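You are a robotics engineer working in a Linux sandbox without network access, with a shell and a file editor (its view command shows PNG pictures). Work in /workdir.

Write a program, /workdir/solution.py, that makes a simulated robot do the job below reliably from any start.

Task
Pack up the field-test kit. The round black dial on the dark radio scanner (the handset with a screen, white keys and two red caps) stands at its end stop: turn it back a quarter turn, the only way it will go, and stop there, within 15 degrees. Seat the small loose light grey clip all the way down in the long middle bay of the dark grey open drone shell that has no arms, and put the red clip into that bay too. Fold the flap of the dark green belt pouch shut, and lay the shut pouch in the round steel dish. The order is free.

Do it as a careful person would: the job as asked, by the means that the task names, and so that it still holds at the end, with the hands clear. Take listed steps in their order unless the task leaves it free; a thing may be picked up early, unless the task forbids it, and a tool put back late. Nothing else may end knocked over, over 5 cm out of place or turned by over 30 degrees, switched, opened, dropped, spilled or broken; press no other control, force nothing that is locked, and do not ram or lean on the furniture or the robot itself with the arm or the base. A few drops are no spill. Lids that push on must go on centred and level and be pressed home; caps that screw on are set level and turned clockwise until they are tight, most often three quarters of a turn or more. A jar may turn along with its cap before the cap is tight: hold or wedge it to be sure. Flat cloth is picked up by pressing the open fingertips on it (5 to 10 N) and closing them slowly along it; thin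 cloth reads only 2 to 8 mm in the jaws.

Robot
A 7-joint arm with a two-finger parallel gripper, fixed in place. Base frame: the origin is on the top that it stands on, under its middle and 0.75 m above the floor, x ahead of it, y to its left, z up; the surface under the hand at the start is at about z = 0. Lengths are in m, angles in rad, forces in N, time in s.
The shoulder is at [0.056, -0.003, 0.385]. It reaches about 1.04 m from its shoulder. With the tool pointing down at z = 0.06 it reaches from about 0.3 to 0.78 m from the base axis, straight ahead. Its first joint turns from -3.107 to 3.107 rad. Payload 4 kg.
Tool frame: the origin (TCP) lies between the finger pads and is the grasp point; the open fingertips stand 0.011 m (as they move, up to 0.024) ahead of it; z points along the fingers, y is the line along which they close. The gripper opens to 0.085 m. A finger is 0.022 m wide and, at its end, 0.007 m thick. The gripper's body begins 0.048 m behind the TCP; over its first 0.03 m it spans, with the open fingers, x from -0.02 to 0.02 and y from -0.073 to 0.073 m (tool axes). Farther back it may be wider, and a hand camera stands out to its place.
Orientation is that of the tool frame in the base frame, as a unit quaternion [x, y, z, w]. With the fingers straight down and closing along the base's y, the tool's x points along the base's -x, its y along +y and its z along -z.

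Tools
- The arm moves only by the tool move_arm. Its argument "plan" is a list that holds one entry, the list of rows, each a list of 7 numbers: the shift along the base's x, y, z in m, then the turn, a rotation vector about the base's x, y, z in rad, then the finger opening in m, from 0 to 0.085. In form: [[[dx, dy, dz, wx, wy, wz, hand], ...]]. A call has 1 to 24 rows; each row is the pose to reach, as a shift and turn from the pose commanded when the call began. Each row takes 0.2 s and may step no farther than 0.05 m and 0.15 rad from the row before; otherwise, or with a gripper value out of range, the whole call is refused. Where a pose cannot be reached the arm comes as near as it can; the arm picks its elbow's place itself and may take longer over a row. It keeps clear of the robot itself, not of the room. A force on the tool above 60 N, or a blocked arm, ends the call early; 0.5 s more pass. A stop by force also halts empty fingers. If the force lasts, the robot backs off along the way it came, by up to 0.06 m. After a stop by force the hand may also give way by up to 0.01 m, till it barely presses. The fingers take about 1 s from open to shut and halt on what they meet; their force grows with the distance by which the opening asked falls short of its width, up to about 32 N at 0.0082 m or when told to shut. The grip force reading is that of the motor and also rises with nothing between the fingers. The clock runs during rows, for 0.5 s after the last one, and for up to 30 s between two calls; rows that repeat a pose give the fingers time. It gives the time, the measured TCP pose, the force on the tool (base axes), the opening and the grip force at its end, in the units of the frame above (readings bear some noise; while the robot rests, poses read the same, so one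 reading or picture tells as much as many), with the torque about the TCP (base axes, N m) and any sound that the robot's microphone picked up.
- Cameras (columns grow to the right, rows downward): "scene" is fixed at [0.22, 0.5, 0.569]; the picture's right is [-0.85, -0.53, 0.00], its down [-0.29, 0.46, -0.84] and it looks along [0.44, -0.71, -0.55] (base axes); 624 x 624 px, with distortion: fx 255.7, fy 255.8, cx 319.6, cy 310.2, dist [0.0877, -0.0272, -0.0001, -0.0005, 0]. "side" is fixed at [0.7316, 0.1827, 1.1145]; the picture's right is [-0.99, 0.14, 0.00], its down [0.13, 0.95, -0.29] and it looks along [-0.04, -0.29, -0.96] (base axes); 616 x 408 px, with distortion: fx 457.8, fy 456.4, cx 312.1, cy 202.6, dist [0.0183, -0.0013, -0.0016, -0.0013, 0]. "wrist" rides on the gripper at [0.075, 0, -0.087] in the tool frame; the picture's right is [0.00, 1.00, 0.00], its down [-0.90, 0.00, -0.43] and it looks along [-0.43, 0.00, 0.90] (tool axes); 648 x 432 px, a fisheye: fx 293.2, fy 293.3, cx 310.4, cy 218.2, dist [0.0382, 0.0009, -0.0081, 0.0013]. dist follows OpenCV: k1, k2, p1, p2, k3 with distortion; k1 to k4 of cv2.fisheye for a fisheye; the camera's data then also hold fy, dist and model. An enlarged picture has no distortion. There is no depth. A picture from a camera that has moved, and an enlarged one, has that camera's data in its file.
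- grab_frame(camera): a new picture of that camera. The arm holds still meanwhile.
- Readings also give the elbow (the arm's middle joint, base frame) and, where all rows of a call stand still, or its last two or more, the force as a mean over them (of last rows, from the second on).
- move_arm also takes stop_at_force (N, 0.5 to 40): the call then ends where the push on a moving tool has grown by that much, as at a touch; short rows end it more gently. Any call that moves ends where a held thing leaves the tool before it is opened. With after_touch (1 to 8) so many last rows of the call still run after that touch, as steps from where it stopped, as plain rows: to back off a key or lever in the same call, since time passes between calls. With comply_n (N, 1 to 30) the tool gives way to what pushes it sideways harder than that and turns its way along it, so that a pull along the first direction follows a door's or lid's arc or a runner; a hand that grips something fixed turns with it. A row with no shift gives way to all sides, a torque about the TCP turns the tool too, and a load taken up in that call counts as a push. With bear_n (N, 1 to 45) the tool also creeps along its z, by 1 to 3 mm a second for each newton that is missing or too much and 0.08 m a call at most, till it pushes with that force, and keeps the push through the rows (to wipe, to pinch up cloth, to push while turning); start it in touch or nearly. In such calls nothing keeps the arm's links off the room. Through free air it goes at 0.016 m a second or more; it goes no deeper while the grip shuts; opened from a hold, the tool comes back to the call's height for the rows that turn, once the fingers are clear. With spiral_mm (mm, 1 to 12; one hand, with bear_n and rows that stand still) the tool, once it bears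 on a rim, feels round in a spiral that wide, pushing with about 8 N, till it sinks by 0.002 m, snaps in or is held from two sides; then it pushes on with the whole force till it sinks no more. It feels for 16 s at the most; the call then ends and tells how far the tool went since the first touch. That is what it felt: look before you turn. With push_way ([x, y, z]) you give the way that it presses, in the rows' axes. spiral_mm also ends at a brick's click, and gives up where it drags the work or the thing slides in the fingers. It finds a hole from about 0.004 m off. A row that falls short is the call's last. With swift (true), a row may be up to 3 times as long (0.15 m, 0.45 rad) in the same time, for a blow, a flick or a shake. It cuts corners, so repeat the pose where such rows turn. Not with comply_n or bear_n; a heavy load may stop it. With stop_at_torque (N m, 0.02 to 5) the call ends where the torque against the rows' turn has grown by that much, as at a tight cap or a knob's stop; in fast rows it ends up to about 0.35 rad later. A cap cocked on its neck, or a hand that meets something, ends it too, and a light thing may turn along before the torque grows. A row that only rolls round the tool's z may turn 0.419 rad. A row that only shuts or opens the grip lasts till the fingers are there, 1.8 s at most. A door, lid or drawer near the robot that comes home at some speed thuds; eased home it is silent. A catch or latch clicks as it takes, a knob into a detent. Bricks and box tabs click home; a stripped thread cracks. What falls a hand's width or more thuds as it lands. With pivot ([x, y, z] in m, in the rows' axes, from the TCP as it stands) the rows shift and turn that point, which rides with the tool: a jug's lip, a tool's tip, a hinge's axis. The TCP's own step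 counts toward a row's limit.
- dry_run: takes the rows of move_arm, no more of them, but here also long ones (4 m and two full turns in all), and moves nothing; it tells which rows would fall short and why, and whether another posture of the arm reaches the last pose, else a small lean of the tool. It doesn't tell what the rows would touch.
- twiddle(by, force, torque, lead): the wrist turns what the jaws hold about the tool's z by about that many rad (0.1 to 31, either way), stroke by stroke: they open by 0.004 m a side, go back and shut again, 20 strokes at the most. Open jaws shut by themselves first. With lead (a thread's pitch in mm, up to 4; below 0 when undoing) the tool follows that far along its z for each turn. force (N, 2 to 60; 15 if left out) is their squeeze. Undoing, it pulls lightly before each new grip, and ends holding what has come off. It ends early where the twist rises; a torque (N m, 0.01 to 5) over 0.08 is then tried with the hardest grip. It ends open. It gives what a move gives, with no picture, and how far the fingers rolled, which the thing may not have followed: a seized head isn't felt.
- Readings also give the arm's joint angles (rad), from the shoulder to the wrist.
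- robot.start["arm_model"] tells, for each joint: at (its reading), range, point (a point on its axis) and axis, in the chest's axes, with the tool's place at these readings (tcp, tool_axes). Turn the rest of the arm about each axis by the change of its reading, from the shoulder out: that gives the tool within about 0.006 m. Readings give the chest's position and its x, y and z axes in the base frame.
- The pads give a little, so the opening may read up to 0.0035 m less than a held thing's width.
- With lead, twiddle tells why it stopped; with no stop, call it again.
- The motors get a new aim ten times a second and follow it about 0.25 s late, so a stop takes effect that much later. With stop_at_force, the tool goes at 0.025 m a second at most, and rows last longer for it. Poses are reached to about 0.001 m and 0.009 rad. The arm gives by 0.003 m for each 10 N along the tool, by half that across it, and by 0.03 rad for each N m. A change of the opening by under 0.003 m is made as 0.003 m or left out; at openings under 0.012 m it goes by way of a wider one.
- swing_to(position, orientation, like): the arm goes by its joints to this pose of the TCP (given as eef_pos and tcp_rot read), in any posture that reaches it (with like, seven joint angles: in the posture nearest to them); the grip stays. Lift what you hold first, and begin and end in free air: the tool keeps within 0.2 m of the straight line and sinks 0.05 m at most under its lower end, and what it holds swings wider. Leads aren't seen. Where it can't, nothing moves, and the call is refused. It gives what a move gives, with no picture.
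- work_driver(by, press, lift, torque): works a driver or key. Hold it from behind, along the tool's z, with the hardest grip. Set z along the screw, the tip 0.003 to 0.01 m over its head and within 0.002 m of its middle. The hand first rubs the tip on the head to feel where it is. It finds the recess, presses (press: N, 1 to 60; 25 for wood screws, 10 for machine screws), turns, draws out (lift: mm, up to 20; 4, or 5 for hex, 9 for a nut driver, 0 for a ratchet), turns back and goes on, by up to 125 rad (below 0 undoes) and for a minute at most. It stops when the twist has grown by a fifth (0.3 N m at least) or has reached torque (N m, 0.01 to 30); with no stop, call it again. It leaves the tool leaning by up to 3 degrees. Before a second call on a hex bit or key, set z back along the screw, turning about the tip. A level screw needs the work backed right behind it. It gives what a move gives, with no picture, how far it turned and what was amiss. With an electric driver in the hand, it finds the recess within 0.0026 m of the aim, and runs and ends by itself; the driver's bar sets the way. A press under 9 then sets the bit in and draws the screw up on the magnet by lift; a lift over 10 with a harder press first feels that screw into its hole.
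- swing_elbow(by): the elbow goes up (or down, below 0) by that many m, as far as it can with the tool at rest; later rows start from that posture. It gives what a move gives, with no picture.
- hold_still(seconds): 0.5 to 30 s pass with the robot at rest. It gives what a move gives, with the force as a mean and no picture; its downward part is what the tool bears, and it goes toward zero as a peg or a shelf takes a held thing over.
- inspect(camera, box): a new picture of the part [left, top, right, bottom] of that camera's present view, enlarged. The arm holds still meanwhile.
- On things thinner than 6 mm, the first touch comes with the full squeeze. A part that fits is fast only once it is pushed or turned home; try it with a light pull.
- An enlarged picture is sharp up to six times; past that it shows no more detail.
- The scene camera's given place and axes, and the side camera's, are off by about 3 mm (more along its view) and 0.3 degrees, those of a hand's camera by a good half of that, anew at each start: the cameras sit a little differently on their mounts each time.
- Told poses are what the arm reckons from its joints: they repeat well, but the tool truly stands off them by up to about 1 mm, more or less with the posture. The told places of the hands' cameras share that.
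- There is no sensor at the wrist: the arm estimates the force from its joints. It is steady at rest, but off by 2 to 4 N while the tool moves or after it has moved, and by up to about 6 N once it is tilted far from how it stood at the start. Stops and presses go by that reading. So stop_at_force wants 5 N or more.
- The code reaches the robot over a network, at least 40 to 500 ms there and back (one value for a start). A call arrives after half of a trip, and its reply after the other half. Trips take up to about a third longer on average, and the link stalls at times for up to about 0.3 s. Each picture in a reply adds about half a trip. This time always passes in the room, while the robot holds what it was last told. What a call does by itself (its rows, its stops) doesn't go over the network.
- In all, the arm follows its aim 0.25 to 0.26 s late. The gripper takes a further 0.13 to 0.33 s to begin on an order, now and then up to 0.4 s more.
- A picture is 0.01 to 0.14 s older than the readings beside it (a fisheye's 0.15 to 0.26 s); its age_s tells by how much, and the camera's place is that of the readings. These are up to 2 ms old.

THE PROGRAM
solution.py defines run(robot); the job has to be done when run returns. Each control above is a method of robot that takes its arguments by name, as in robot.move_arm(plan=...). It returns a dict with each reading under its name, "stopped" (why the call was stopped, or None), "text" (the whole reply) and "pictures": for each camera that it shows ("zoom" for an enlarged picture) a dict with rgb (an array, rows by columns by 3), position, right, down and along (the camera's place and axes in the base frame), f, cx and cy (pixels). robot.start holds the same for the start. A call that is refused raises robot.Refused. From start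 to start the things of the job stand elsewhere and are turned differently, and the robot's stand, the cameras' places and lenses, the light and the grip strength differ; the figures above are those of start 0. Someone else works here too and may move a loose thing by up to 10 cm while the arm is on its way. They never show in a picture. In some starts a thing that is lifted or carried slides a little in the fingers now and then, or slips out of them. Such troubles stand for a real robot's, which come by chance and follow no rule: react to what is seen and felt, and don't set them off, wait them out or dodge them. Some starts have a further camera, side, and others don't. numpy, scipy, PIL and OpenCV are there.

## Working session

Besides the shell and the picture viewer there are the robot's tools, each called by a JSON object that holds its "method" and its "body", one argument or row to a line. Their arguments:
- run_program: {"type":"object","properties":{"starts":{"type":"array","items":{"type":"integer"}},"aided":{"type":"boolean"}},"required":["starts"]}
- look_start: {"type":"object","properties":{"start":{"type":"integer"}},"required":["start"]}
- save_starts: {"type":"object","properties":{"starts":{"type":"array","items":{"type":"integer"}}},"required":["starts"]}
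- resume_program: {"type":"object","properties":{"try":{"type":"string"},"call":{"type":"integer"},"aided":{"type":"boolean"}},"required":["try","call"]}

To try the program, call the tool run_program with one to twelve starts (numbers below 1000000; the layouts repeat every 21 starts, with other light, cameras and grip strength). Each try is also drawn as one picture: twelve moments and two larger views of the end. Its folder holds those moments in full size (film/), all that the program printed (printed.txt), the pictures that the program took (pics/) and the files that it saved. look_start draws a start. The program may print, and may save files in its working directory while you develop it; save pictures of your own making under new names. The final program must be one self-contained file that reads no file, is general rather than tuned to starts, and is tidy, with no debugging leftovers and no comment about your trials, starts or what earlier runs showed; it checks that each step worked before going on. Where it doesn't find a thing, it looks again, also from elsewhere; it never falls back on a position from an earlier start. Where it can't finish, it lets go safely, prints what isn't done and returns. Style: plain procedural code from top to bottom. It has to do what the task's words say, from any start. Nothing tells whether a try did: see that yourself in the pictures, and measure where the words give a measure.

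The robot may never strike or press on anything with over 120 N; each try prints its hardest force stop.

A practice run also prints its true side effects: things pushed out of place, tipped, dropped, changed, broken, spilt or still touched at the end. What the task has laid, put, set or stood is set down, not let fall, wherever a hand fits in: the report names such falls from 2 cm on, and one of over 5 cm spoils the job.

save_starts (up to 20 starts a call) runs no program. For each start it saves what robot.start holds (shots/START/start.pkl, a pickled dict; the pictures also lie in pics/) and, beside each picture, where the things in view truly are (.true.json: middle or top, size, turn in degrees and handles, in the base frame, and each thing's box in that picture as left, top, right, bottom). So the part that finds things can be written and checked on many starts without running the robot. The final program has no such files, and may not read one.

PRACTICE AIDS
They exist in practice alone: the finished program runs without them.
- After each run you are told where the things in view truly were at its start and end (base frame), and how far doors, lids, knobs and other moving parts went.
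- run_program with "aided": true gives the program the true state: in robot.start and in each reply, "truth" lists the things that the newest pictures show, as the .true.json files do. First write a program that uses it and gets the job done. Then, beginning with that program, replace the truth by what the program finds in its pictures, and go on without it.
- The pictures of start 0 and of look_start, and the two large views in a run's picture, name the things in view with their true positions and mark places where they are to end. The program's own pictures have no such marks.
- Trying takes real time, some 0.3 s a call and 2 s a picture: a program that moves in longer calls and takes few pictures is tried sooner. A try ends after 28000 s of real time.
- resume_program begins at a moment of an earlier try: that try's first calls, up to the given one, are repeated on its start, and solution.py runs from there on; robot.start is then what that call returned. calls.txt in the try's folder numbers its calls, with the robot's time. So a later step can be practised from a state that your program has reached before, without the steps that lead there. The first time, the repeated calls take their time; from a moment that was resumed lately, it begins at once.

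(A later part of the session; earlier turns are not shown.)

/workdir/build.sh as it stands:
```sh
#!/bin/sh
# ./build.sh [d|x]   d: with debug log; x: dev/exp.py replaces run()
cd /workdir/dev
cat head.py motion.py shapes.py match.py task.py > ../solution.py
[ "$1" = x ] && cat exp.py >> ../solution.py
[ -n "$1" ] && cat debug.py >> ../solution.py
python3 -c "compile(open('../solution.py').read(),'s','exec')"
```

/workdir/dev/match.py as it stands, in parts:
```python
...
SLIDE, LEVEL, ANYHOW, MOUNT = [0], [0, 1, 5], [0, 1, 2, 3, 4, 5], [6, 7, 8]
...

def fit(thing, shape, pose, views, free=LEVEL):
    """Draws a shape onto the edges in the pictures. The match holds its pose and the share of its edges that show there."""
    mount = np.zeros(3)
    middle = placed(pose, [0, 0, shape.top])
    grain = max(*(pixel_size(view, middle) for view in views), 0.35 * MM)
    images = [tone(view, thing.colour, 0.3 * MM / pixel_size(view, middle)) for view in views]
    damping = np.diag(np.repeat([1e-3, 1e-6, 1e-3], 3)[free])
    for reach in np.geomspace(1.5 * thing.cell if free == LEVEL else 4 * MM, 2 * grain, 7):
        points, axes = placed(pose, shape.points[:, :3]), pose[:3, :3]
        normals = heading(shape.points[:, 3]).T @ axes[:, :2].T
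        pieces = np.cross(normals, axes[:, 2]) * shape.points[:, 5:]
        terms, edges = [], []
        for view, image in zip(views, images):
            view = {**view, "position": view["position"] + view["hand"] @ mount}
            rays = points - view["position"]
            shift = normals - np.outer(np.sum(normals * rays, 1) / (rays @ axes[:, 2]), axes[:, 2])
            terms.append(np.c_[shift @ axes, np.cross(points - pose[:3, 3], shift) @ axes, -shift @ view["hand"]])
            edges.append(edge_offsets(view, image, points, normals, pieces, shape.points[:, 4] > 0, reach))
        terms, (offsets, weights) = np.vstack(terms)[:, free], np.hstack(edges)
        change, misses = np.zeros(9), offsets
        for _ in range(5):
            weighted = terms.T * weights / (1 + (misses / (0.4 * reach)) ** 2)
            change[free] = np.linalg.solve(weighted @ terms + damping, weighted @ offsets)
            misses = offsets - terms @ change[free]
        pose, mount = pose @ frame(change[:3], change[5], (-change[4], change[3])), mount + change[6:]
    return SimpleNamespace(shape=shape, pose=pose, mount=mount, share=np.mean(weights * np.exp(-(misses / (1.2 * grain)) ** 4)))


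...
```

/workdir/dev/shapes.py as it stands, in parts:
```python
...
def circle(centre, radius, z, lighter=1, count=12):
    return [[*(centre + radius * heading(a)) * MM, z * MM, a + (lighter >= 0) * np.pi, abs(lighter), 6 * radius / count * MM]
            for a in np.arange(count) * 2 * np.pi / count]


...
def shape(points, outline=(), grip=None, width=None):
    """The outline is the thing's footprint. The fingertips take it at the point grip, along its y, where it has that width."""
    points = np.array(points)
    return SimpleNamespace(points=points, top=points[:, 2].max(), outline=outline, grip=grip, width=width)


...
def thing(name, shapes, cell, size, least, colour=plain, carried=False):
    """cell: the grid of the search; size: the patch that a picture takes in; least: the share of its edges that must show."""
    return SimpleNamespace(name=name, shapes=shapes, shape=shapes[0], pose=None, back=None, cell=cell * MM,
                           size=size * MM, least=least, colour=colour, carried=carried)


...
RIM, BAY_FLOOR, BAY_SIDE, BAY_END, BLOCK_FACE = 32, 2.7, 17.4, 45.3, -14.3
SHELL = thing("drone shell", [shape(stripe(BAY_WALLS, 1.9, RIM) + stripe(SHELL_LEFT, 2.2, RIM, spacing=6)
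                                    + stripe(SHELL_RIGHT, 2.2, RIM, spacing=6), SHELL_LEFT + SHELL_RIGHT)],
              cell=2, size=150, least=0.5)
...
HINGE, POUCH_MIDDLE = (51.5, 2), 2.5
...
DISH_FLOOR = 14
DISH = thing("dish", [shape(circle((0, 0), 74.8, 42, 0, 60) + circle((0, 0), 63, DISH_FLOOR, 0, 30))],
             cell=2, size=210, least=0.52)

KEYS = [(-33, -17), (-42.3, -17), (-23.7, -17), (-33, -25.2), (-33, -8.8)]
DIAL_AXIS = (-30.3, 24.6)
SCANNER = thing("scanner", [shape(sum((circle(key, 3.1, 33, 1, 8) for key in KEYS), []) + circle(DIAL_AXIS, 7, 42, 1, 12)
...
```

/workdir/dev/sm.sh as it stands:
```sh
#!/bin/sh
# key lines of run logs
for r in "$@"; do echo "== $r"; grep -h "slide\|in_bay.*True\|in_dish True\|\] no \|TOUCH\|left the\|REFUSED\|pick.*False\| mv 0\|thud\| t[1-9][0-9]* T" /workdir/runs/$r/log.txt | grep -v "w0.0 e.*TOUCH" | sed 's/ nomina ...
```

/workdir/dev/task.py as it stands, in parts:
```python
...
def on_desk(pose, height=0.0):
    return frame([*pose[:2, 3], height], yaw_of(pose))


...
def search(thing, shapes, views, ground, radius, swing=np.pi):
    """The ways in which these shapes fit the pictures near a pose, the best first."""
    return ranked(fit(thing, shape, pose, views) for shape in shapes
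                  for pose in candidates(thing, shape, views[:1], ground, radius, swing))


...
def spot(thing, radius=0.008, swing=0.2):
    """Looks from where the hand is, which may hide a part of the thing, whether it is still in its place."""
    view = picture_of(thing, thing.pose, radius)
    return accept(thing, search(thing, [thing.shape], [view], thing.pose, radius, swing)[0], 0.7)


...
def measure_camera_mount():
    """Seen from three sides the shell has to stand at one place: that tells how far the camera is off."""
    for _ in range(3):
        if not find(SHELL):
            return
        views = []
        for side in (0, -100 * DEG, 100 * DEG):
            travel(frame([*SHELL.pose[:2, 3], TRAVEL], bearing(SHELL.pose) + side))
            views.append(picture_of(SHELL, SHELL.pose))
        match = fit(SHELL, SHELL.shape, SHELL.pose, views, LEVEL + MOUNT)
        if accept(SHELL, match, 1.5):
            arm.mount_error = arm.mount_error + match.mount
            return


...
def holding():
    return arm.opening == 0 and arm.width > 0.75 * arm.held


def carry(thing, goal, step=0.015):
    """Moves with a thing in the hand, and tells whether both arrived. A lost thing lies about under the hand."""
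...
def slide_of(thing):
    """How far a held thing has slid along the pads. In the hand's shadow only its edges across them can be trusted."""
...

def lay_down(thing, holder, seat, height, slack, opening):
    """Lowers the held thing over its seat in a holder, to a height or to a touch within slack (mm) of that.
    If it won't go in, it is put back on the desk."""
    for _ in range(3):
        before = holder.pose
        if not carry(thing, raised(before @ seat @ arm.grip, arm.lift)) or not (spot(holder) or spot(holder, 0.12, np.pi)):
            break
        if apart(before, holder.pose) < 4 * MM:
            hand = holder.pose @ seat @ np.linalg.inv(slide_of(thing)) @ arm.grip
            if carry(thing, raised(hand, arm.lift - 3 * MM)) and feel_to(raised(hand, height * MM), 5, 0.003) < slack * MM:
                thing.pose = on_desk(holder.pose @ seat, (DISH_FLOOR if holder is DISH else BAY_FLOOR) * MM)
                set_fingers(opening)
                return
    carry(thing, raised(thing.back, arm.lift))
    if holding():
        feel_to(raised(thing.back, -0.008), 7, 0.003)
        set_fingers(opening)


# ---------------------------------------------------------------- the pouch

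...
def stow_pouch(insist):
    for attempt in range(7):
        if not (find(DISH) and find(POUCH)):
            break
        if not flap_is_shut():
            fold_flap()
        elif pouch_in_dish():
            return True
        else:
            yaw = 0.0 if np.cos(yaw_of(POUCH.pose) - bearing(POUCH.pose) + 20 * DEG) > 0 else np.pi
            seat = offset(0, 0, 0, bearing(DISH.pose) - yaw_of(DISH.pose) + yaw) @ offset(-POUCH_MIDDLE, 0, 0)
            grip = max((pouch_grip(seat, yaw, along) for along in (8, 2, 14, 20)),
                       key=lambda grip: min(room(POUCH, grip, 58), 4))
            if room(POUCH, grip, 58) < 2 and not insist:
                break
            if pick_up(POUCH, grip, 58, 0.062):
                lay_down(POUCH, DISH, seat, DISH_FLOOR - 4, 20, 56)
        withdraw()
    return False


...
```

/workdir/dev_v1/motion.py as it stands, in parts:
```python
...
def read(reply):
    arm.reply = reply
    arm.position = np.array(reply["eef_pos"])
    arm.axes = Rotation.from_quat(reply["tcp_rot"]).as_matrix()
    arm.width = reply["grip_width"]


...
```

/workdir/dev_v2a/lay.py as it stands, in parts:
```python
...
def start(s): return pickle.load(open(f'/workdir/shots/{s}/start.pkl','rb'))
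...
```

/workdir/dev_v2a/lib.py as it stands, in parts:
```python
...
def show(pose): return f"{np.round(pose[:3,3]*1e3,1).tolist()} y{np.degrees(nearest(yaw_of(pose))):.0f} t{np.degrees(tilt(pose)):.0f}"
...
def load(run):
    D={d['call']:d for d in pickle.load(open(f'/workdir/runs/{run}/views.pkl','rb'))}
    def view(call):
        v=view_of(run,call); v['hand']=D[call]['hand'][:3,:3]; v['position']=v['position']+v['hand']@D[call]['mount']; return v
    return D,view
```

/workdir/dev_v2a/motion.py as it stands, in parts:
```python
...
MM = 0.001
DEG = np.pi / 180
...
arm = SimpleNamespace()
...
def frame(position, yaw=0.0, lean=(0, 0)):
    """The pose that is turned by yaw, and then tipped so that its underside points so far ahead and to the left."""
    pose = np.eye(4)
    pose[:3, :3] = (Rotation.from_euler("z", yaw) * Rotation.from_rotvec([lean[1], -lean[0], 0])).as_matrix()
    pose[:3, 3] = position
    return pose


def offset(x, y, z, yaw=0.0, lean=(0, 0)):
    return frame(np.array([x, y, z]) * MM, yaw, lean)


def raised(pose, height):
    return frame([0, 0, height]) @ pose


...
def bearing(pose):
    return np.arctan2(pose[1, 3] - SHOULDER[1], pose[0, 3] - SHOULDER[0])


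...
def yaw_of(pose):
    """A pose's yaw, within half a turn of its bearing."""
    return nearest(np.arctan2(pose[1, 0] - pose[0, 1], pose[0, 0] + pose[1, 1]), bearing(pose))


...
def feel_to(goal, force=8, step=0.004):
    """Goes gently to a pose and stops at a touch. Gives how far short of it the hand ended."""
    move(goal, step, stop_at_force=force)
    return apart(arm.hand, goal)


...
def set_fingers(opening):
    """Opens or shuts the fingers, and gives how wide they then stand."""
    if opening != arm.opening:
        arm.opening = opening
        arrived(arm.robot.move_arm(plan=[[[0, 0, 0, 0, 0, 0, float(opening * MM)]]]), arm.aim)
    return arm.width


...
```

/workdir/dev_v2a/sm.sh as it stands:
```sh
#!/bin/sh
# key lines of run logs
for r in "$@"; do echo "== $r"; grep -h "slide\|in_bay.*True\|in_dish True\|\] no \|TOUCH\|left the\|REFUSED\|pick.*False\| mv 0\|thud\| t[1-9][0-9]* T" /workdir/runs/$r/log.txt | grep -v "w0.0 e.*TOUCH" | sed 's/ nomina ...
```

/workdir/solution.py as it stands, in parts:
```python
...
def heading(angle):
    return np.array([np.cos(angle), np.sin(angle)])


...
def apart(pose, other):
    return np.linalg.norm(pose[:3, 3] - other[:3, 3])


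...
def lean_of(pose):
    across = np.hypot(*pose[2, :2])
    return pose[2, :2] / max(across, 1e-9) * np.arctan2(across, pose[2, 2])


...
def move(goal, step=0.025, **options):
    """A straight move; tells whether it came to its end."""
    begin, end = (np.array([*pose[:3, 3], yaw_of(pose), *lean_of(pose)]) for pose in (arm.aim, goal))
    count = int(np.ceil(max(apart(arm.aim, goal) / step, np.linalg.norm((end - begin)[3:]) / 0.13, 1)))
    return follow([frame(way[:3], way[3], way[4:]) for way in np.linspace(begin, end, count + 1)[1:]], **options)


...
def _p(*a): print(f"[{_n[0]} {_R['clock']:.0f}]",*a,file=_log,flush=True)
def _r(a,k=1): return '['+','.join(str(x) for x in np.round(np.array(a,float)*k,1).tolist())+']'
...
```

```bash
cd /workdir; python3 - <<'E'
p='/workdir/dev/shapes.py'; s=open(p).read()
s=s.replace('''             cell=2, size=210, least=0.52)
''','''             cell=2, size=210, least=0.52)
RIM_BESIDE_HAND = [point for point in circle((0, 0), 74.8, 42, 0, 120) if 25 * DEG < abs(np.arctan2(point[1], point[0])) < 80 * DEG]
DISH_RIM = thing("dish rim", [shape(RIM_BESIDE_HAND)], cell=2, size=210, least=0.88)
''')
open(p,'w').write(s)
p='/workdir/dev/match.py'; s=open(p).read()
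s=s.replace("def fit(thing, shape, pose, views, free=LEVEL):","def fit(thing, shape, pose, views, free=LEVEL, mount=(0, 0, 0)):")
s=s.replace("    mount = np.zeros(3)\n","")
open(p,'w').write(s)
p='/workdir/dev/task.py'; s=open(p).read()
s=s.replace('''        match = fit(SHELL, SHELL.shape, SHELL.pose, views, LEVEL + MOUNT)
''','''        places = [search(SHELL, SHELL.shapes, [view], SHELL.pose, 0.012, 0.2)[0].pose[:2, 3] for view in views]
        terms = [np.c_[np.eye(2), -view["hand"][:2, :2]] for view in views]
        x, y, *mount = np.linalg.lstsq(np.vstack(terms), np.ravel(places), rcond=None)[0]
        match = fit(SHELL, SHELL.shape, frame([x, y, 0], yaw_of(SHELL.pose)), views, LEVEL + MOUNT, (*mount, 0))
''')
a=s.index("def lay_down"); b=s.index("# ---------------------------------------------------------------- the pouch")
s=s[:a]+'''def lay_down(thing, holder, seat, height, slack, opening):
    """Lowers the held thing over its seat in a holder, to a height or to a touch within slack (mm) of that.
    If the holder is no longer there, or the thing won't go in, it is put back on the desk."""
    if carry(thing, raised(holder.pose @ seat @ arm.grip, arm.lift)) and spot(DISH_RIM if holder is DISH else holder):
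        hand = holder.pose @ seat @ np.linalg.inv(slide_of(thing)) @ arm.grip
        if carry(thing, raised(hand, arm.lift - 3 * MM)) and feel_to(raised(hand, height * MM), 5, 0.003) < slack * MM:
            thing.pose = on_desk(holder.pose @ seat, (DISH_FLOOR if holder is DISH else BAY_FLOOR) * MM)
            set_fingers(opening)
        elif holding():
            carry(thing, raised(hand, arm.lift))
    carry(thing, raised(thing.back, arm.lift))
    if holding():
        feel_to(raised(thing.back, -0.008), 7, 0.003)
        set_fingers(opening)


'''+s[b:]
s=s.replace('''            seat = offset(0, 0, 0, bearing(DISH.pose) - yaw_of(DISH.pose) + yaw) @ offset(-POUCH_MIDDLE, 0, 0)
''','''            DISH.pose = DISH_RIM.pose = frame(DISH.pose[:3, 3], bearing(DISH.pose))
            seat = offset(0, 0, 0, yaw) @ offset(-POUCH_MIDDLE, 0, 0)
''')
open(p,'w').write(s)
E
cat > /tmp/t6.py <<'E'
exec(open('/workdir/dev/lib.py').read())
t=open('/workdir/dev/task.py').read(); exec(t)
for r in sorted(glob.glob('/workdir/runs/02[02]*')):
    run=r.split('/')[-1]; D,view=load(run)
    l=[l for l in open(r+'/log.txt') if re.search(r'drone shell.*\] *$',l)][0]; c=int(l[1:].split()[0])
    views=[view(k) for k in (c-6,c-3,c)]; P=D[c]['poses']['drone shell'][0]
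    places = [search(SHELL, SHELL.shapes, [view], P, 0.012, 0.2)[0].pose[:2, 3] for view in views]
    terms = [np.c_[np.eye(2), -view["hand"][:2, :2]] for view in views]
    x, y, *mount = np.linalg.lstsq(np.vstack(terms), np.ravel(places), rcond=None)[0]
    m = fit(SHELL, SHELL.shape, frame([x, y, 0], yaw_of(P)), views, LEVEL + MOUNT, (*mount, 0))
    print(run,l.split()[6],l.split()[-1],'->',round(m.share,2),m.mount*1e3,show(m.pose))
E
python3 /tmp/t6.py
```

```text
020_start0 0.98 [-0.9,-1.0,2.3] -> 0.98 [-0.92 -0.97  2.33] [647.6, -61.0, 0.0] y-131 t0
020_start1 0.99 [0.3,0.6,4.1] -> 0.99 [0.29 0.6  4.1 ] [598.1, -61.5, 0.0] y-131 t0
020_start11 0.96 [0.0,-0.9,0.3] -> 0.96 [ 0.01 -0.89  0.31] [598.1, -61.4, 0.0] y-131 t0
020_start12 0.99 [-2.3,0.7,0.5] -> 0.99 [-2.26  0.7   0.49] [649.1, -60.2, 0.0] y-131 t0
020_start13 0.98 [-0.4,-0.3,1.5] -> 0.98 [-0.36 -0.34  1.47] [414.2, -501.5, 0.0] y-176 t0
020_start14 0.98 [1.1,-1.2,-2.2] -> 0.98 [ 1.08 -1.25 -2.17] [647.4, -60.8, 0.0] y-131 t0
020_start17 0.97 [-1.2,-0.3,-1.2] -> 0.97 [-1.25 -0.33 -1.18] [597.7, -60.8, 0.0] y-131 t0
020_start18 0.98 [1.1,0.1,2.5] -> 0.98 [1.13 0.14 2.45] [598.4, -61.8, 0.0] y-131 t0
020_start19 0.98 [1.1,-0.3,0.3] -> 0.98 [ 1.12 -0.26  0.31] [647.6, -61.8, 0.0] y-131 t0
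020_start2 0.95 [1.7,1.1,-0.1] -> 0.95 [ 1.68  1.11 -0.1 ] [648.6, -60.7, 0.0] y-131 t0
020_start4 0.93 [-0.0,-0.4,-2.7] -> 0.93 [-0.04 -0.43 -2.69] [647.5, -61.8, 0.0] y-131 t0
020_start6 0.98 [0.1,-0.3,0.5] -> 0.98 [ 0.09 -0.31  0.49] [697.2, -60.9, 0.0] y-131 t0
022_start21 0.98 [-2.3,0.8,-1.4] -> 0.98 [-2.33  0.75 -1.37] [648.6, -61.0, 0.0] y-131 t0
022_start22 0.98 [0.9,-1.4,2.8] -> 0.98 [ 0.87 -1.37  2.84] [597.6, -60.7, 0.0] y-131 t0
022_start23 0.56 [-1.2,-0.8,-0.3] -> 0.95 [-3.34 -1.22 -0.59] [648.0, -61.9, 0.0] y-131 t0
022_start24 0.96 [-0.8,1.1,-2.3] -> 0.96 [-0.77  1.11 -2.31] [647.9, -62.2, 0.0] y-131 t0
022_start25 0.98 [-2.6,-2.0,-2.1] -> 0.98 [-2.6  -1.95 -2.13] [648.5, -62.2, 0.0] y-131 t0
022_start26 0.95 [-1.0,1.0,0.7] -> 0.95 [-0.97  1.01  0.69] [647.9, -62.1, 0.0] y-131 t0
022_start27 0.98 [-2.3,0.3,-1.5] -> 0.98 [-2.35  0.33 -1.55] [698.6, -61.0, 0.0] y-131 t0
022_start28 0.96 [1.6,-1.9,2.1] -> 0.96 [ 1.61 -1.89  2.12] [598.3, -61.6, 0.0] y-131 t0
022_start29 0.98 [-0.6,-1.5,-0.1] -> 0.98 [-0.56 -1.51 -0.13] [647.9, -62.0, 0.0] y-131 t0
022_start30 0.90 [1.8,-1.6,0.7] -> 0.9 [ 1.8 -1.6  0.7] [648.5, -61.3, 0.0] y-131 t0
022_start31 0.98 [-1.8,-0.2,1.0] -> 0.98 [-1.84 -0.21  1.  ] [646.8, -61.4, 0.0] y-131 t0
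022_start32 0.98 [-2.4,-0.4,1.9] -> 0.98 [-2.42 -0.37  1.85] [598.5, -61.7, 0.0] y-131 t0
```

```bash
cd /workdir; cat > /tmp/t7.py <<'E'
import sys,pickle,glob,numpy as np
for r in sorted(glob.glob('runs/01[79]*')+glob.glob('runs/02[02]*')):
    D=pickle.load(open(r+'/views.pkl','rb')); first={}; out={}
    for d in D:
        for n,t in d['truth'].items():
            if any(k in n for k in ('clip','pouch','dust cap','lid','key')) or t.get('centre',t.get('top')) is None: continue
            c=np.array(t.get('centre',t.get('top')))*1e3
            first.setdefault(n,c)
            if np.linalg.norm(c-first[n])>6 and n not in out: out[n]=(d['call'],np.round(c-first[n]).tolist())
    if out: print(r,out)
E
python3 /tmp/t7.py; grep -h "left the" -B3 -A3 runs/013_start7/log.txt | cut -c1-200
```

```text
runs/019_start11 {'aerial plug': (267, [8.0, -4.0, 0.0])}
runs/019_start20 {'aerial plug': (237, [1.0, -12.0, 0.0])}
runs/020_start0 {'aerial plug': (206, [6.0, -2.0, 0.0])}
runs/020_start11 {'aerial plug': (207, [8.0, -4.0, 0.0])}
runs/020_start4 {'radio scanner': (206, [2.0, -9.0, 0.0]), 'aerial plug': (206, [22.0, -17.0, 0.0]), 'scanner level down button': (206, [-5.0, -9.0, 0.0]), 'scanner hold button': (206, [-8.0, -9.0, 0.0]), 'scanner power button': (206, [-7.0, -8.0, 0.0]), 'scanner sweep button': (206, [-6.0, -6.0, 0.0]), 'scanner level up button': (206, [-9.0, -5.0, 0.0])}
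[45 140]  follow True p[477.4, -128.8, 91.7] J[0.2, 1.1, 0.0, 1.8, -2.1, -1.0, 0.3] elb[0.42, 0.09, 0.58] w43.6 err [-0.2, -0.1, 0.1] F [2.1, 1.9, -1.8]  
[46 145]  follow True p[926.9, -95.3, 90.8] J[-0.2, 1.3, -0.3, 1.1, -0.8, -0.2, 1.0] elb[0.45, -0.1, 0.49] w43.6 err [0.3, 0.1, -0.8] F [0.4, -0.5, 0.5]  
[47 145] spot dish 0.12 [0.67, 0.41, 0.33] ([1042.0, -69.8, 0.0], 0.0) truth [1042.0, -71.0, 21.0] y-145.0 t0 
[48 149]  follow False p[1009.0, -67.2, 90.4] J[0.0, 1.5, 0.6, 0.5, -1.0, 0.3, 0.5] elb[0.48, 0.01, 0.4] w7.3 err [-0.6, 0.3, -1.2] F [-1.8, -2.1, 2.2] stopped in row 5: the held thing left the tool; 
[49 151]  fingers 0.056 55.7 0.1 [0.2, -2.0, 1.3]
[50 153]  follow True p[989.0, -65.4, 149.3] J[0.1, 1.3, 0.4, 0.7, -1.0, 0.3, 0.7] elb[0.47, 0.02, 0.48] w55.7 err [-0.1, 0.4, -1.1] F [-1.2, -0.5, 1.7]  
[51 154]  fingers 0.085 85.1 0.0 [-0.3, -1.5, 0.6]
```

```bash
cd /workdir; cat > dev/faults.py <<'E'

# dev only: drops each carried thing once, and shifts beliefs
_rng=None; _dropped={}; _shifted=set()
_carry=carry
def carry(thing, goal, step=0.015):
    if holding() and apart(arm.aim,goal)>0.04 and abs(goal[2,3]-arm.aim[2,3])<0.02 and not _dropped.get(thing.name):
        _dropped[thing.name]=1
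        f=_rng.choice([_rng.uniform(0,1),_rng.uniform(0.72,1)])
        b,e=(np.array([*p[:3,3],yaw_of(p),*lean_of(p)]) for p in (arm.aim,goal)); w=b+(e-b)*f
        move(frame(w[:3],w[3],w[4:]),step); _p('FAULT drop',thing.name,round(f,2))
        set_fingers(arm.width+10); arm.robot.hold_still(seconds=0.5); set_fingers(0)
        w=b+(e-b)*min(1,f+0.02/apart(arm.aim,goal)*(1-f)); move(frame(w[:3],w[3],w[4:]),step)
        thing.pose = on_desk(arm.hand @ np.linalg.inv(arm.grip)); return False
    return _carry(thing,goal,step)
_find=find
def find(thing):
    if thing.pose is not None and thing.name not in _shifted and _rng.random()<0.3:
        _shifted.add(thing.name); a=_rng.uniform(0,6.3); d=_rng.uniform(0.03,0.1)
        thing.pose=frame([*(thing.pose[:2,3]+d*heading(a)),thing.pose[2,3]],yaw_of(thing.pose)+_rng.uniform(-.5,.5)); _p('FAULT shift',thing.name,_r(d*heading(a),1e3))
    return _find(thing)
_run2=run
def run(robot):
    global _rng
    _rng=np.random.default_rng(int(abs(robot.start['eef_pos'][0])*1e4)); _run2(robot)
E
sed -i 's|^python3 -c|[ "$1" = f ] \&\& cat faults.py >> ../solution.py\npython3 -c|' build.sh; ./build.sh f; sed -i 's/\\|thud/\\|FAULT\\|thud/' dev/sm.sh
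```

```text
(no output)
```

{"method": "run_program", "body": {
  "starts": [21,23,27,33,34,35],
  "aided": true
}}

```text
start 21: the program ran to its end; ended at 611 s after 381 calls; force stops 0; side effects: none; picture: runs/023_start21/film.png
truly, at the start (base frame, m): scanner tuning dial middle [0.847, -0.234, 0.034], turned to 180.0 degrees (shut 0.0, open 180.0); grey printed clip middle [0.499, -0.023, 0.01], turned -83.0 degrees; spare shell bay top [0.647, -0.063, 0.002], turned -131.0 degrees; red printed clip middle [0.526, -0.094, 0.011], turned 156.0 degrees; pouch flap middle [0.522, -0.218, 0.019], turned to -0.0 degrees (shut 93.0, open 0.0); nylon belt pouch middle [0.586, -0.176, 0.016], turned -146.0 degrees; steel parts dish middle [1.037, 0.067, 0.021], turned 139.0 degrees; desktop computer middle [0.238, -0.473, 0.341], turned -178.0 degrees; computer power button middle [0.171, -0.435, 0.147], slid to -0.0 (shut 0.0, open 0.002); monitor riser middle [0.237, -0.453, 0.069], turned -178.0 degrees; earbud case lid middle [0.21, -0.405, 0.066], turned to -0.0 degrees (shut 0.0, open 110.0); earbud case middle [0.188, -0.405, 0.066], turned -178.0 degrees; gift card middle [0.098, -0.419, 0.072], turned -85.0 degrees; flight controller box middle [0.109, -0.438, 0.064], turned -178.0 degrees; rainbow paint tube middle [0.083, -0.379, 0.063], turned 170.0 degrees; f nine key middle [0.252, -0.31, 0.01], slid to -0.0 (shut 0.0, open 0.001)
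truly, at the end (base frame, m): scanner tuning dial middle [0.847, -0.234, 0.034], turned to 91.8 degrees (shut 0.0, open 180.0); grey printed clip middle [0.63, -0.08, 0.012], turned 5.0 degrees; spare shell bay top [0.647, -0.062, 0.002], turned -131.0 degrees; red printed clip middle [0.648, -0.06, 0.014], turned 46.0 degrees; pouch flap middle [1.005, 0.065, 0.041], turned to 93.0 degrees (shut 93.0, open 0.0); nylon belt pouch middle [1.037, 0.067, 0.03], turned -177.0 degrees; steel parts dish middle [1.037, 0.067, 0.021], turned 139.0 degrees; scanner sweep button middle [0.825, -0.208, 0.029], slid to -0.0 (shut 0.0, open 0.001); scanner level up button middle [0.826, -0.196, 0.029], slid to -0.0 (shut 0.0, open 0.001); radio scanner middle [0.807, -0.238, 0.013], turned -135.0 degrees; felt marker middle [0.763, -0.197, 0.006], turned -28.0 degrees; dust cap middle [0.842, -0.186, 0.017], turned -135.0 degrees; dust cap middle [0.855, -0.199, 0.017], turned -135.0 degrees; aerial plug middle [0.767, -0.308, 0.01], turned -135.0 degrees; washer bag middle [0.73, -0.278, 0.001], turned 180.0 degrees; handwritten note middle [0.698, -0.217, 0.001], its own corners [[0.794, -0.155, 0.001], [0.697, -0.103, 0.0], [0.603, -0.279, 0.002], [0.7, -0.331, 0.001]], 100% lying open
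truly, parts that move: scanner tuning dial turns from 0 (shut) to 180 (open) degrees: 180 at the start, 91.8 to 180 on the way, 91.8 at the end; pouch flap turns from 93 (shut) to 0 (open) degrees: -0 at the start, -0 to 93 on the way, 93 at the end; computer power button slides from 0 (shut) to 2 (open) mm: -0 at the start, -0 to -0 on the way, -0 at the end; earbud case lid turns from 0 (shut) to 110 (open) degrees: -0 at the start, -0 to -0 on the way, -0 at the end; f nine key slides from 0 (shut) to 1 (open) mm: -0 at the start, -0 to -0 on the way, -0 at the end; left control key slides from 0 (shut) to 1 (open) mm: -0 at the start, -0 to -0 on the way, -0 at the end; left shift key slides from 0 (shut) to 1 (open) mm: -0 at the start, -0 to -0 on the way, -0 at the end; caps lock key slides from 0 (shut) to 1 (open) mm: -0 at the start, -0 to -0 on the way, -0 at the end
All done.

start 23: the program ran to its end; ended at 524 s after 303 calls; force stops 0; side effects: nylon belt pouch was let fall 3 cm into its place; picture: runs/023_start23/film.png
truly, at the start (base frame, m): scanner tuning dial middle [0.847, -0.235, 0.034], turned to 180.0 degrees (shut 0.0, open 180.0); grey printed clip middle [0.539, -0.069, 0.01], turned 24.0 degrees; spare shell bay top [0.647, -0.063, 0.002], turned -131.0 degrees; red printed clip middle [0.524, -0.001, 0.011], turned 108.0 degrees; pouch flap middle [0.522, -0.218, 0.019], turned to -0.0 degrees (shut 93.0, open 0.0); nylon belt pouch middle [0.585, -0.176, 0.016], turned -146.0 degrees; steel parts dish middle [1.013, 0.057, 0.021], turned -53.0 degrees; plastic spatula middle [0.672, 0.072, 0.011], turned 1.0 degrees; printed socket block middle [0.665, -0.048, 0.017], turned 180.0 degrees; spare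 drone shell middle [0.64, -0.072, 0.016], turned 180.0 degrees; small screwdriver middle [0.676, -0.016, 0.005], turned 167.0 degrees; vented cover middle [0.321, -0.019, 0.046], turned 180.0 degrees; printer spares bag middle [0.769, -0.101, 0.012], turned -64.0 degrees; jumper wire bag middle [0.653, -0.167, 0.001], turned 180.0 degrees; drone frame middle [0.337, -0.015, 0.03], turned 180.0 degrees; left control key middle [0.437, -0.21, 0.005], slid to -0.0 (shut 0.0, open 0.001)
truly, at the end (base frame, m): scanner tuning dial middle [0.846, -0.234, 0.034], turned to 91.5 degrees (shut 0.0, open 180.0); grey printed clip middle [0.632, -0.088, 0.012], turned 93.0 degrees; spare shell bay top [0.647, -0.063, 0.002], turned -131.0 degrees; red printed clip middle [0.64, -0.069, 0.015], turned 135.0 degrees; pouch flap middle [0.971, 0.05, 0.06], turned to 93.0 degrees (shut 93.0, open 0.0); nylon belt pouch middle [1.0, 0.049, 0.044], turned -178.0 degrees; steel parts dish middle [1.013, 0.057, 0.021], turned -53.0 degrees; scanner sweep button middle [0.825, -0.209, 0.029], slid to -0.0 (shut 0.0, open 0.001); scanner level up button middle [0.826, -0.196, 0.029], slid to -0.0 (shut 0.0, open 0.001); radio scanner middle [0.807, -0.239, 0.013], turned -135.0 degrees; felt marker middle [0.763, -0.197, 0.006], turned -58.0 degrees; dust cap middle [0.842, -0.186, 0.017], turned -135.0 degrees; dust cap middle [0.855, -0.199, 0.017], turned -135.0 degrees; aerial plug middle [0.767, -0.308, 0.01], turned -135.0 degrees; washer bag middle [0.73, -0.279, 0.001], turned 180.0 degrees; handwritten note middle [0.698, -0.217, 0.001], its own corners [[0.794, -0.155, 0.001], [0.697, -0.103, 0.0], [0.602, -0.278, 0.002], [0.699, -0.331, 0.002]], 100% lying open
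truly, parts that move: scanner tuning dial turns from 0 (shut) to 180 (open) degrees: 180 at the start, 91.5 to 180 on the way, 91.5 at the end; pouch flap turns from 93 (shut) to 0 (open) degrees: -0 at the start, -0 to 93 on the way, 93 at the end; left control key slides from 0 (shut) to 1 (open) mm: -0 at the start, -0 to -0 on the way, -0 at the end; left shift key slides from 0 (shut) to 1 (open) mm: -0 at the start, -0 to -0 on the way, -0 at the end; caps lock key slides from 0 (shut) to 1 (open) mm: -0 at the start, -0 to -0 on the way, -0 at the end; tab key slides from 0 (shut) to 1 (open) mm: -0 at the start, -0 to -0 on the way, -0 at the end; backtick key slides from 0 (shut) to 1 (open) mm: -0 at the start, -0 to -0 on the way, -0 at the end; pipe key slides from 0 (shut) to 1 (open) mm: -0 at the start, -0 to -0 on the way, -0 at the end
All done.

start 27: the program ran to its end; ended at 568 s after 369 calls; force stops 0; side effects: none; picture: runs/023_start27/film.png
truly, at the start (base frame, m): scanner tuning dial middle [0.897, -0.235, 0.034], turned to 180.0 degrees (shut 0.0, open 180.0); grey printed clip middle [0.562, 0.104, 0.01], turned 148.0 degrees; spare shell bay top [0.697, -0.063, 0.002], turned -131.0 degrees; red printed clip middle [0.573, -0.026, 0.011], turned 78.0 degrees; pouch flap middle [0.572, -0.218, 0.019], turned to -0.0 degrees (shut 93.0, open 0.0); nylon belt pouch middle [0.635, -0.176, 0.016], turned -146.0 degrees; steel parts dish middle [1.005, -0.009, 0.021], turned 101.0 degrees; desktop computer middle [0.287, -0.473, 0.341], turned -178.0 degrees; lid middle [0.543, -0.379, 0.099], turned 155.0 degrees; pocket notebook middle [0.509, -0.399, 0.072], turned -178.0 degrees; flux bottle middle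 [0.543, -0.379, 0.052], turned 155.0 degrees; f one key middle [0.464, -0.304, 0.01], slid to -0.0 (shut 0.0, open 0.001); two key middle [0.458, -0.283, 0.009], slid to -0.0 (shut 0.0, open 0.001); f two key middle [0.446, -0.305, 0.01], slid to -0.0 (shut 0.0, open 0.001); one key middle [0.476, -0.283, 0.009], slid to -0.0 (shut 0.0, open 0.001); escape key middle [0.495, -0.303, 0.01], slid to -0.0 (shut 0.0, open 0.001)
truly, at the end (base frame, m): scanner tuning dial middle [0.897, -0.234, 0.034], turned to 91.8 degrees (shut 0.0, open 180.0); grey printed clip middle [0.681, -0.082, 0.01], turned -41.0 degrees; spare shell bay top [0.698, -0.063, 0.002], turned -131.0 degrees; red printed clip middle [0.701, -0.063, 0.015], turned 53.0 degrees; pouch flap middle [0.97, -0.01, 0.041], turned to 93.0 degrees (shut 93.0, open 0.0); nylon belt pouch middle [1.002, -0.01, 0.03], turned 179.0 degrees; steel parts dish middle [1.005, -0.009, 0.021], turned 101.0 degrees; scanner sweep button middle [0.875, -0.208, 0.029], slid to -0.0 (shut 0.0, open 0.001); scanner level up button middle [0.876, -0.195, 0.029], slid to -0.0 (shut 0.0, open 0.001); radio scanner middle [0.857, -0.238, 0.013], turned -135.0 degrees; felt marker middle [0.813, -0.197, 0.006], turned -39.0 degrees; dust cap middle [0.893, -0.186, 0.017], turned -135.0 degrees; dust cap middle [0.905, -0.198, 0.017], turned -135.0 degrees; aerial plug middle [0.818, -0.308, 0.01], turned -135.0 degrees; washer bag middle [0.78, -0.279, 0.001], turned 180.0 degrees; handwritten note middle [0.748, -0.217, 0.001], its own corners [[0.844, -0.155, 0.001], [0.747, -0.103, 0.0], [0.653, -0.28, 0.002], [0.75, -0.331, 0.001]], 100% lying open
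truly, parts that move: scanner tuning dial turns from 0 (shut) to 180 (open) degrees: 180 at the start, 91.8 to 180 on the way, 91.8 at the end; pouch flap turns from 93 (shut) to 0 (open) degrees: -0 at the start, -0 to 93 on the way, 93 at the end; f one key slides from 0 (shut) to 1 (open) mm: -0 at the start, -0 to -0 on the way, -0 at the end; two key slides from 0 (shut) to 1 (open) mm: -0 at the start, -0 to -0 on the way, -0 at the end; f two key slides from 0 (shut) to 1 (open) mm: -0 at the start, -0 to -0 on the way, -0 at the end; one key slides from 0 (shut) to 1 (open) mm: -0 at the start, -0 to -0 on the way, -0 at the end; escape key slides from 0 (shut) to 1 (open) mm: -0 at the start, -0 to -0 on the way, -0 at the end; scanner level up button slides from 0 (shut) to 1 (open) mm: -0 at the start, -0 to -0 on the way, -0 at the end
All done.

start 33: the program ran to its end; ended at 751 s after 473 calls; force stops 0; side effects: red printed clip was let fall 3 cm into its place; picture: runs/023_start33/film.png
truly, at the start (base frame, m): scanner tuning dial middle [0.847, -0.235, 0.034], turned to 180.0 degrees (shut 0.0, open 180.0); grey printed clip middle [0.539, 0.025, 0.01], turned -86.0 degrees; spare shell bay top [0.647, -0.063, 0.002], turned -131.0 degrees; red printed clip middle [0.544, 0.1, 0.011], turned -39.0 degrees; pouch flap middle [0.522, -0.218, 0.019], turned to -0.0 degrees (shut 93.0, open 0.0); nylon belt pouch middle [0.585, -0.176, 0.016], turned -146.0 degrees; steel parts dish middle [1.006, 0.06, 0.021], turned 71.0 degrees; plastic spatula middle [0.672, 0.072, 0.011], turned 1.0 degrees; printed socket block middle [0.665, -0.048, 0.017], turned 180.0 degrees; spare drone shell middle [0.64, -0.072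, 0.016], turned 180.0 degrees; small screwdriver middle [0.676, -0.016, 0.005], turned 167.0 degrees; vented cover middle [0.321, -0.019, 0.046], turned 180.0 degrees; drone frame middle [0.337, -0.015, 0.03], turned 180.0 degrees; jumper wire bag middle [0.653, -0.167, 0.001], turned 180.0 degrees; printer spares bag middle [0.769, -0.101, 0.012], turned -64.0 degrees; left control key middle [0.437, -0.21, 0.005], slid to -0.0 (shut 0.0, open 0.001)
truly, at the end (base frame, m): scanner tuning dial middle [0.848, -0.233, 0.034], turned to 91.7 degrees (shut 0.0, open 180.0); grey printed clip middle [0.632, -0.078, 0.01], turned 139.0 degrees; spare shell bay top [0.647, -0.062, 0.002], turned -131.0 degrees; red printed clip middle [0.606, -0.023, 0.011], turned -130.0 degrees; pouch flap middle [0.976, 0.058, 0.041], turned to 93.0 degrees (shut 93.0, open 0.0); nylon belt pouch middle [1.008, 0.06, 0.03], turned -176.0 degrees; steel parts dish middle [1.006, 0.06, 0.021], turned 71.0 degrees; scanner sweep button middle [0.826, -0.207, 0.029], slid to -0.0 (shut 0.0, open 0.001); radio scanner middle [0.808, -0.238, 0.013], turned -134.0 degrees; felt marker middle [0.763, -0.197, 0.006], turned -31.0 degrees; dust cap middle [0.843, -0.185, 0.017], turned -134.0 degrees; dust cap middle [0.856, -0.197, 0.017], turned -134.0 degrees; aerial plug middle [0.77, -0.308, 0.01], turned -134.0 degrees; washer bag middle [0.73, -0.279, 0.001], turned 180.0 degrees; handwritten note middle [0.698, -0.217, 0.001], its own corners [[0.794, -0.155, 0.001], [0.697, -0.103, 0.0], [0.603, -0.28, 0.002], [0.7, -0.331, 0.001]], 100% lying open; printer spares bag middle [0.769, -0.101, 0.012], turned -64.0 degrees
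truly, parts that move: scanner tuning dial turns from 0 (shut) to 180 (open) degrees: 180 at the start, 91.6 to 180 on the way, 91.7 at the end; pouch flap turns from 93 (shut) to 0 (open) degrees: -0 at the start, -0 to 93 on the way, 93 at the end; left control key slides from 0 (shut) to 1 (open) mm: -0 at the start, -0 to -0 on the way, -0 at the end; left shift key slides from 0 (shut) to 1 (open) mm: -0 at the start, -0 to -0 on the way, -0 at the end; caps lock key slides from 0 (shut) to 1 (open) mm: -0 at the start, -0 to -0 on the way, -0 at the end; tab key slides from 0 (shut) to 1 (open) mm: -0 at the start, -0 to -0 on the way, -0 at the end; backtick key slides from 0 (shut) to 1 (open) mm: -0 at the start, -0 to -0 on the way, -0 at the end; pipe key slides from 0 (shut) to 1 (open) mm: -0 at the start, -0 to -0 on the way, -0 at the end
Not done: the red clip in the bay

start 34: the program ran to its end; ended at 802 s after 524 calls; force stops 0; side effects: belt pouch was dropped, not set down; red printed clip was let fall 4 cm into its place; nylon belt pouch was let fall 5 cm into its place; picture: runs/023_start34/film.png
truly, at the start (base frame, m): scanner tuning dial middle [0.433, -0.764, 0.034], turned to 180.0 degrees (shut 0.0, open 180.0); grey printed clip middle [0.365, -0.396, 0.01], turned 46.0 degrees; spare shell bay top [0.413, -0.502, 0.002], turned -176.0 degrees; red printed clip middle [0.322, -0.42, 0.011], turned 56.0 degrees; pouch flap middle [0.229, -0.602, 0.019], turned to 0.1 degrees (shut 93.0, open 0.0); nylon belt pouch middle [0.231, -0.525, 0.016], turned -91.0 degrees; steel parts dish middle [0.709, -0.696, 0.021], turned -165.0 degrees; plastic spatula middle [0.526, -0.424, 0.011], turned -44.0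 degrees; printed socket block middle [0.437, -0.504, 0.017], turned 135.0 degrees; spare drone shell middle [0.402, -0.503, 0.016], turned 135.0 degrees; vented cover middle [0.213, -0.24, 0.046], turned 135.0 degrees; small screwdriver middle [0.467, -0.489, 0.005], turned 122.0 degrees; drone frame middle [0.228, -0.249, 0.03], turned 135.0 degrees; jumper wire bag middle [0.344, -0.58, 0.001], turned 135.0 degrees; printer spares bag middle [0.473, -0.615, 0.012], turned -109.0 degrees; left control key middle [0.161, -0.458, 0.005], slid to -0.0 (shut 0.0, open 0.001)
truly, at the end (base frame, m): scanner tuning dial middle [0.435, -0.763, 0.034], turned to 92.1 degrees (shut 0.0, open 180.0); grey printed clip middle [0.385, -0.503, 0.012], turned -39.0 degrees; spare shell bay top [0.413, -0.502, 0.002], turned -176.0 degrees; red printed clip middle [0.414, -0.5, 0.014], turned 0.0 degrees; pouch flap middle [0.595, -0.729, 0.024], turned to 93.0 degrees (shut 93.0, open 0.0); nylon belt pouch middle [0.593, -0.695, 0.024], turned -67.0 degrees; steel parts dish middle [0.709, -0.696, 0.021], turned -165.0 degrees; scanner sweep button middle [0.437, -0.73, 0.029], slid to -0.0 (shut 0.0, open 0.001); radio scanner middle [0.403, -0.739, 0.013], turned -179.0 degrees; felt marker middle [0.4, -0.679, 0.006], turned -79.0 degrees; dust cap middle [0.465, -0.726, 0.017], turned -179.0 degrees; dust cap middle [0.465, -0.744, 0.017], turned -179.0 degrees; aerial plug middle [0.326, -0.761, 0.01], turned -179.0 degrees; washer bag middle [0.319, -0.713, 0.001], turned 135.0 degrees; handwritten note middle [0.34, -0.647, 0.001], its own corners [[0.452, -0.671, 0.001], [0.42, -0.566, 0.0], [0.229, -0.624, 0.002], [0.261, -0.729, 0.001]], 100% lying open; printer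 spares bag middle [0.473, -0.615, 0.012], turned -109.0 degrees
truly, parts that move: scanner tuning dial turns from 0 (shut) to 180 (open) degrees: 180 at the start, 92 to 180 on the way, 92.1 at the end; pouch flap turns from 93 (shut) to 0 (open) degrees: 0.1 at the start, 0.1 to 93 on the way, 93 at the end; left control key slides from 0 (shut) to 1 (open) mm: -0 at the start, -0 to -0 on the way, -0 at the end; scanner level up button slides from 0 (shut) to 1 (open) mm: -0 at the start, -0 to -0 on the way, -0 at the end; scanner power button slides from 0 (shut) to 1 (open) mm: -0 at the start, -0 to -0 on the way, -0 at the end; scanner sweep button slides from 0 (shut) to 1 (open) mm: -0 at the start, -0 to -0 on the way, -0 at the end; left shift key slides from 0 (shut) to 1 (open) mm: -0 at the start, -0 to -0 on the way, -0 at the end; caps lock key slides from 0 (shut) to 1 (open) mm: -0 at the start, -0 to -0 on the way, -0 at the end
Not done: the shut pouch in the dish

start 35: the program ran to its end; ended at 628 s after 336 calls; force stops 0; side effects: red printed clip was let fall 4 cm into its place; nylon belt pouch was let fall 4 cm into its place; picture: runs/023_start35/film.png
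truly, at the start (base frame, m): scanner tuning dial middle [0.847, -0.235, 0.034], turned to 180.0 degrees (shut 0.0, open 180.0); grey printed clip middle [0.494, -0.145, 0.01], turned 133.0 degrees; spare shell bay top [0.647, -0.063, 0.002], turned -131.0 degrees; red printed clip middle [0.547, -0.072, 0.011], turned 2.0 degrees; pouch flap middle [0.522, -0.218, 0.019], turned to -0.0 degrees (shut 93.0, open 0.0); nylon belt pouch middle [0.585, -0.176, 0.016], turned -146.0 degrees; steel parts dish middle [0.998, 0.037, 0.021], turned -66.0 degrees; desktop computer middle [0.237, -0.473, 0.341], turned -178.0 degrees; computer power button middle [0.171, -0.435, 0.147], slid to -0.0 (shut 0.0, open 0.002); earbud case lid middle [0.21, -0.405, 0.066], turned to -0.0 degrees (shut 0.0, open 110.0); monitor riser middle [0.237, -0.453, 0.069], turned -178.0 degrees; earbud case middle [0.188, -0.406, 0.066], turned -178.0 degrees; lid middle [0.493, -0.379, 0.099], turned 155.0 degrees; pocket notebook middle [0.459, -0.399, 0.072], turned -178.0 degrees; f six key middle [0.314, -0.308, 0.01], slid to -0.0 (shut 0.0, open 0.001); f seven key middle [0.296, -0.309, 0.01], slid to -0.0 (shut 0.0, open 0.001)
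truly, at the end (base frame, m): scanner tuning dial middle [0.844, -0.236, 0.034], turned to 91.5 degrees (shut 0.0, open 180.0); grey printed clip middle [0.558, -0.093, 0.007], turned 7.0 degrees; spare shell bay top [0.647, -0.063, 0.002], turned -131.0 degrees; red printed clip middle [0.631, -0.073, 0.014], turned 51.0 degrees; pouch flap middle [0.963, 0.031, 0.041], turned to 93.0 degrees (shut 93.0, open 0.0); nylon belt pouch middle [0.995, 0.032, 0.03], turned -178.0 degrees; steel parts dish middle [0.998, 0.037, 0.021], turned -66.0 degrees; scanner sweep button middle [0.823, -0.21, 0.029], slid to -0.0 (shut 0.0, open 0.001); scanner level up button middle [0.825, -0.197, 0.029], slid to -0.0 (shut 0.0, open 0.001); radio scanner middle [0.805, -0.239, 0.013], turned -136.0 degrees; felt marker middle [0.763, -0.197, 0.006], turned -33.0 degrees; dust cap middle [0.841, -0.188, 0.017], turned -136.0 degrees; dust cap middle [0.854, -0.201, 0.017], turned -136.0 degrees; aerial plug middle [0.763, -0.308, 0.01], turned -136.0 degrees; washer bag middle [0.73, -0.279, 0.001], turned 180.0 degrees; handwritten note middle [0.698, -0.217, 0.001], its own corners [[0.794, -0.155, 0.001], [0.697, -0.103, 0.0], [0.603, -0.28, 0.002], [0.7, -0.331, 0.001]], 100% lying open
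truly, parts that move: scanner tuning dial turns from 0 (shut) to 180 (open) degrees: 180 at the start, 91.5 to 180 on the way, 91.5 at the end; pouch flap turns from 93 (shut) to 0 (open) degrees: -0 at the start, -0 to 93 on the way, 93 at the end; computer power button slides from 0 (shut) to 2 (open) mm: -0 at the start, -0 to -0 on the way, -0 at the end; earbud case lid turns from 0 (shut) to 110 (open) degrees: -0 at the start, -0 to -0 on the way, -0 at the end; f six key slides from 0 (shut) to 1 (open) mm: -0 at the start, -0 to -0 on the way, -0 at the end; f seven key slides from 0 (shut) to 1 (open) mm: -0 at the start, -0 to -0 on the way, -0 at the end; left control key slides from 0 (shut) to 1 (open) mm: -0 at the start, -0 to -0 on the way, -0 at the end; left shift key slides from 0 (shut) to 1 (open) mm: -0 at the start, -0 to -0 on the way, -0 at the end
Not done: the grey clip in the bay
```

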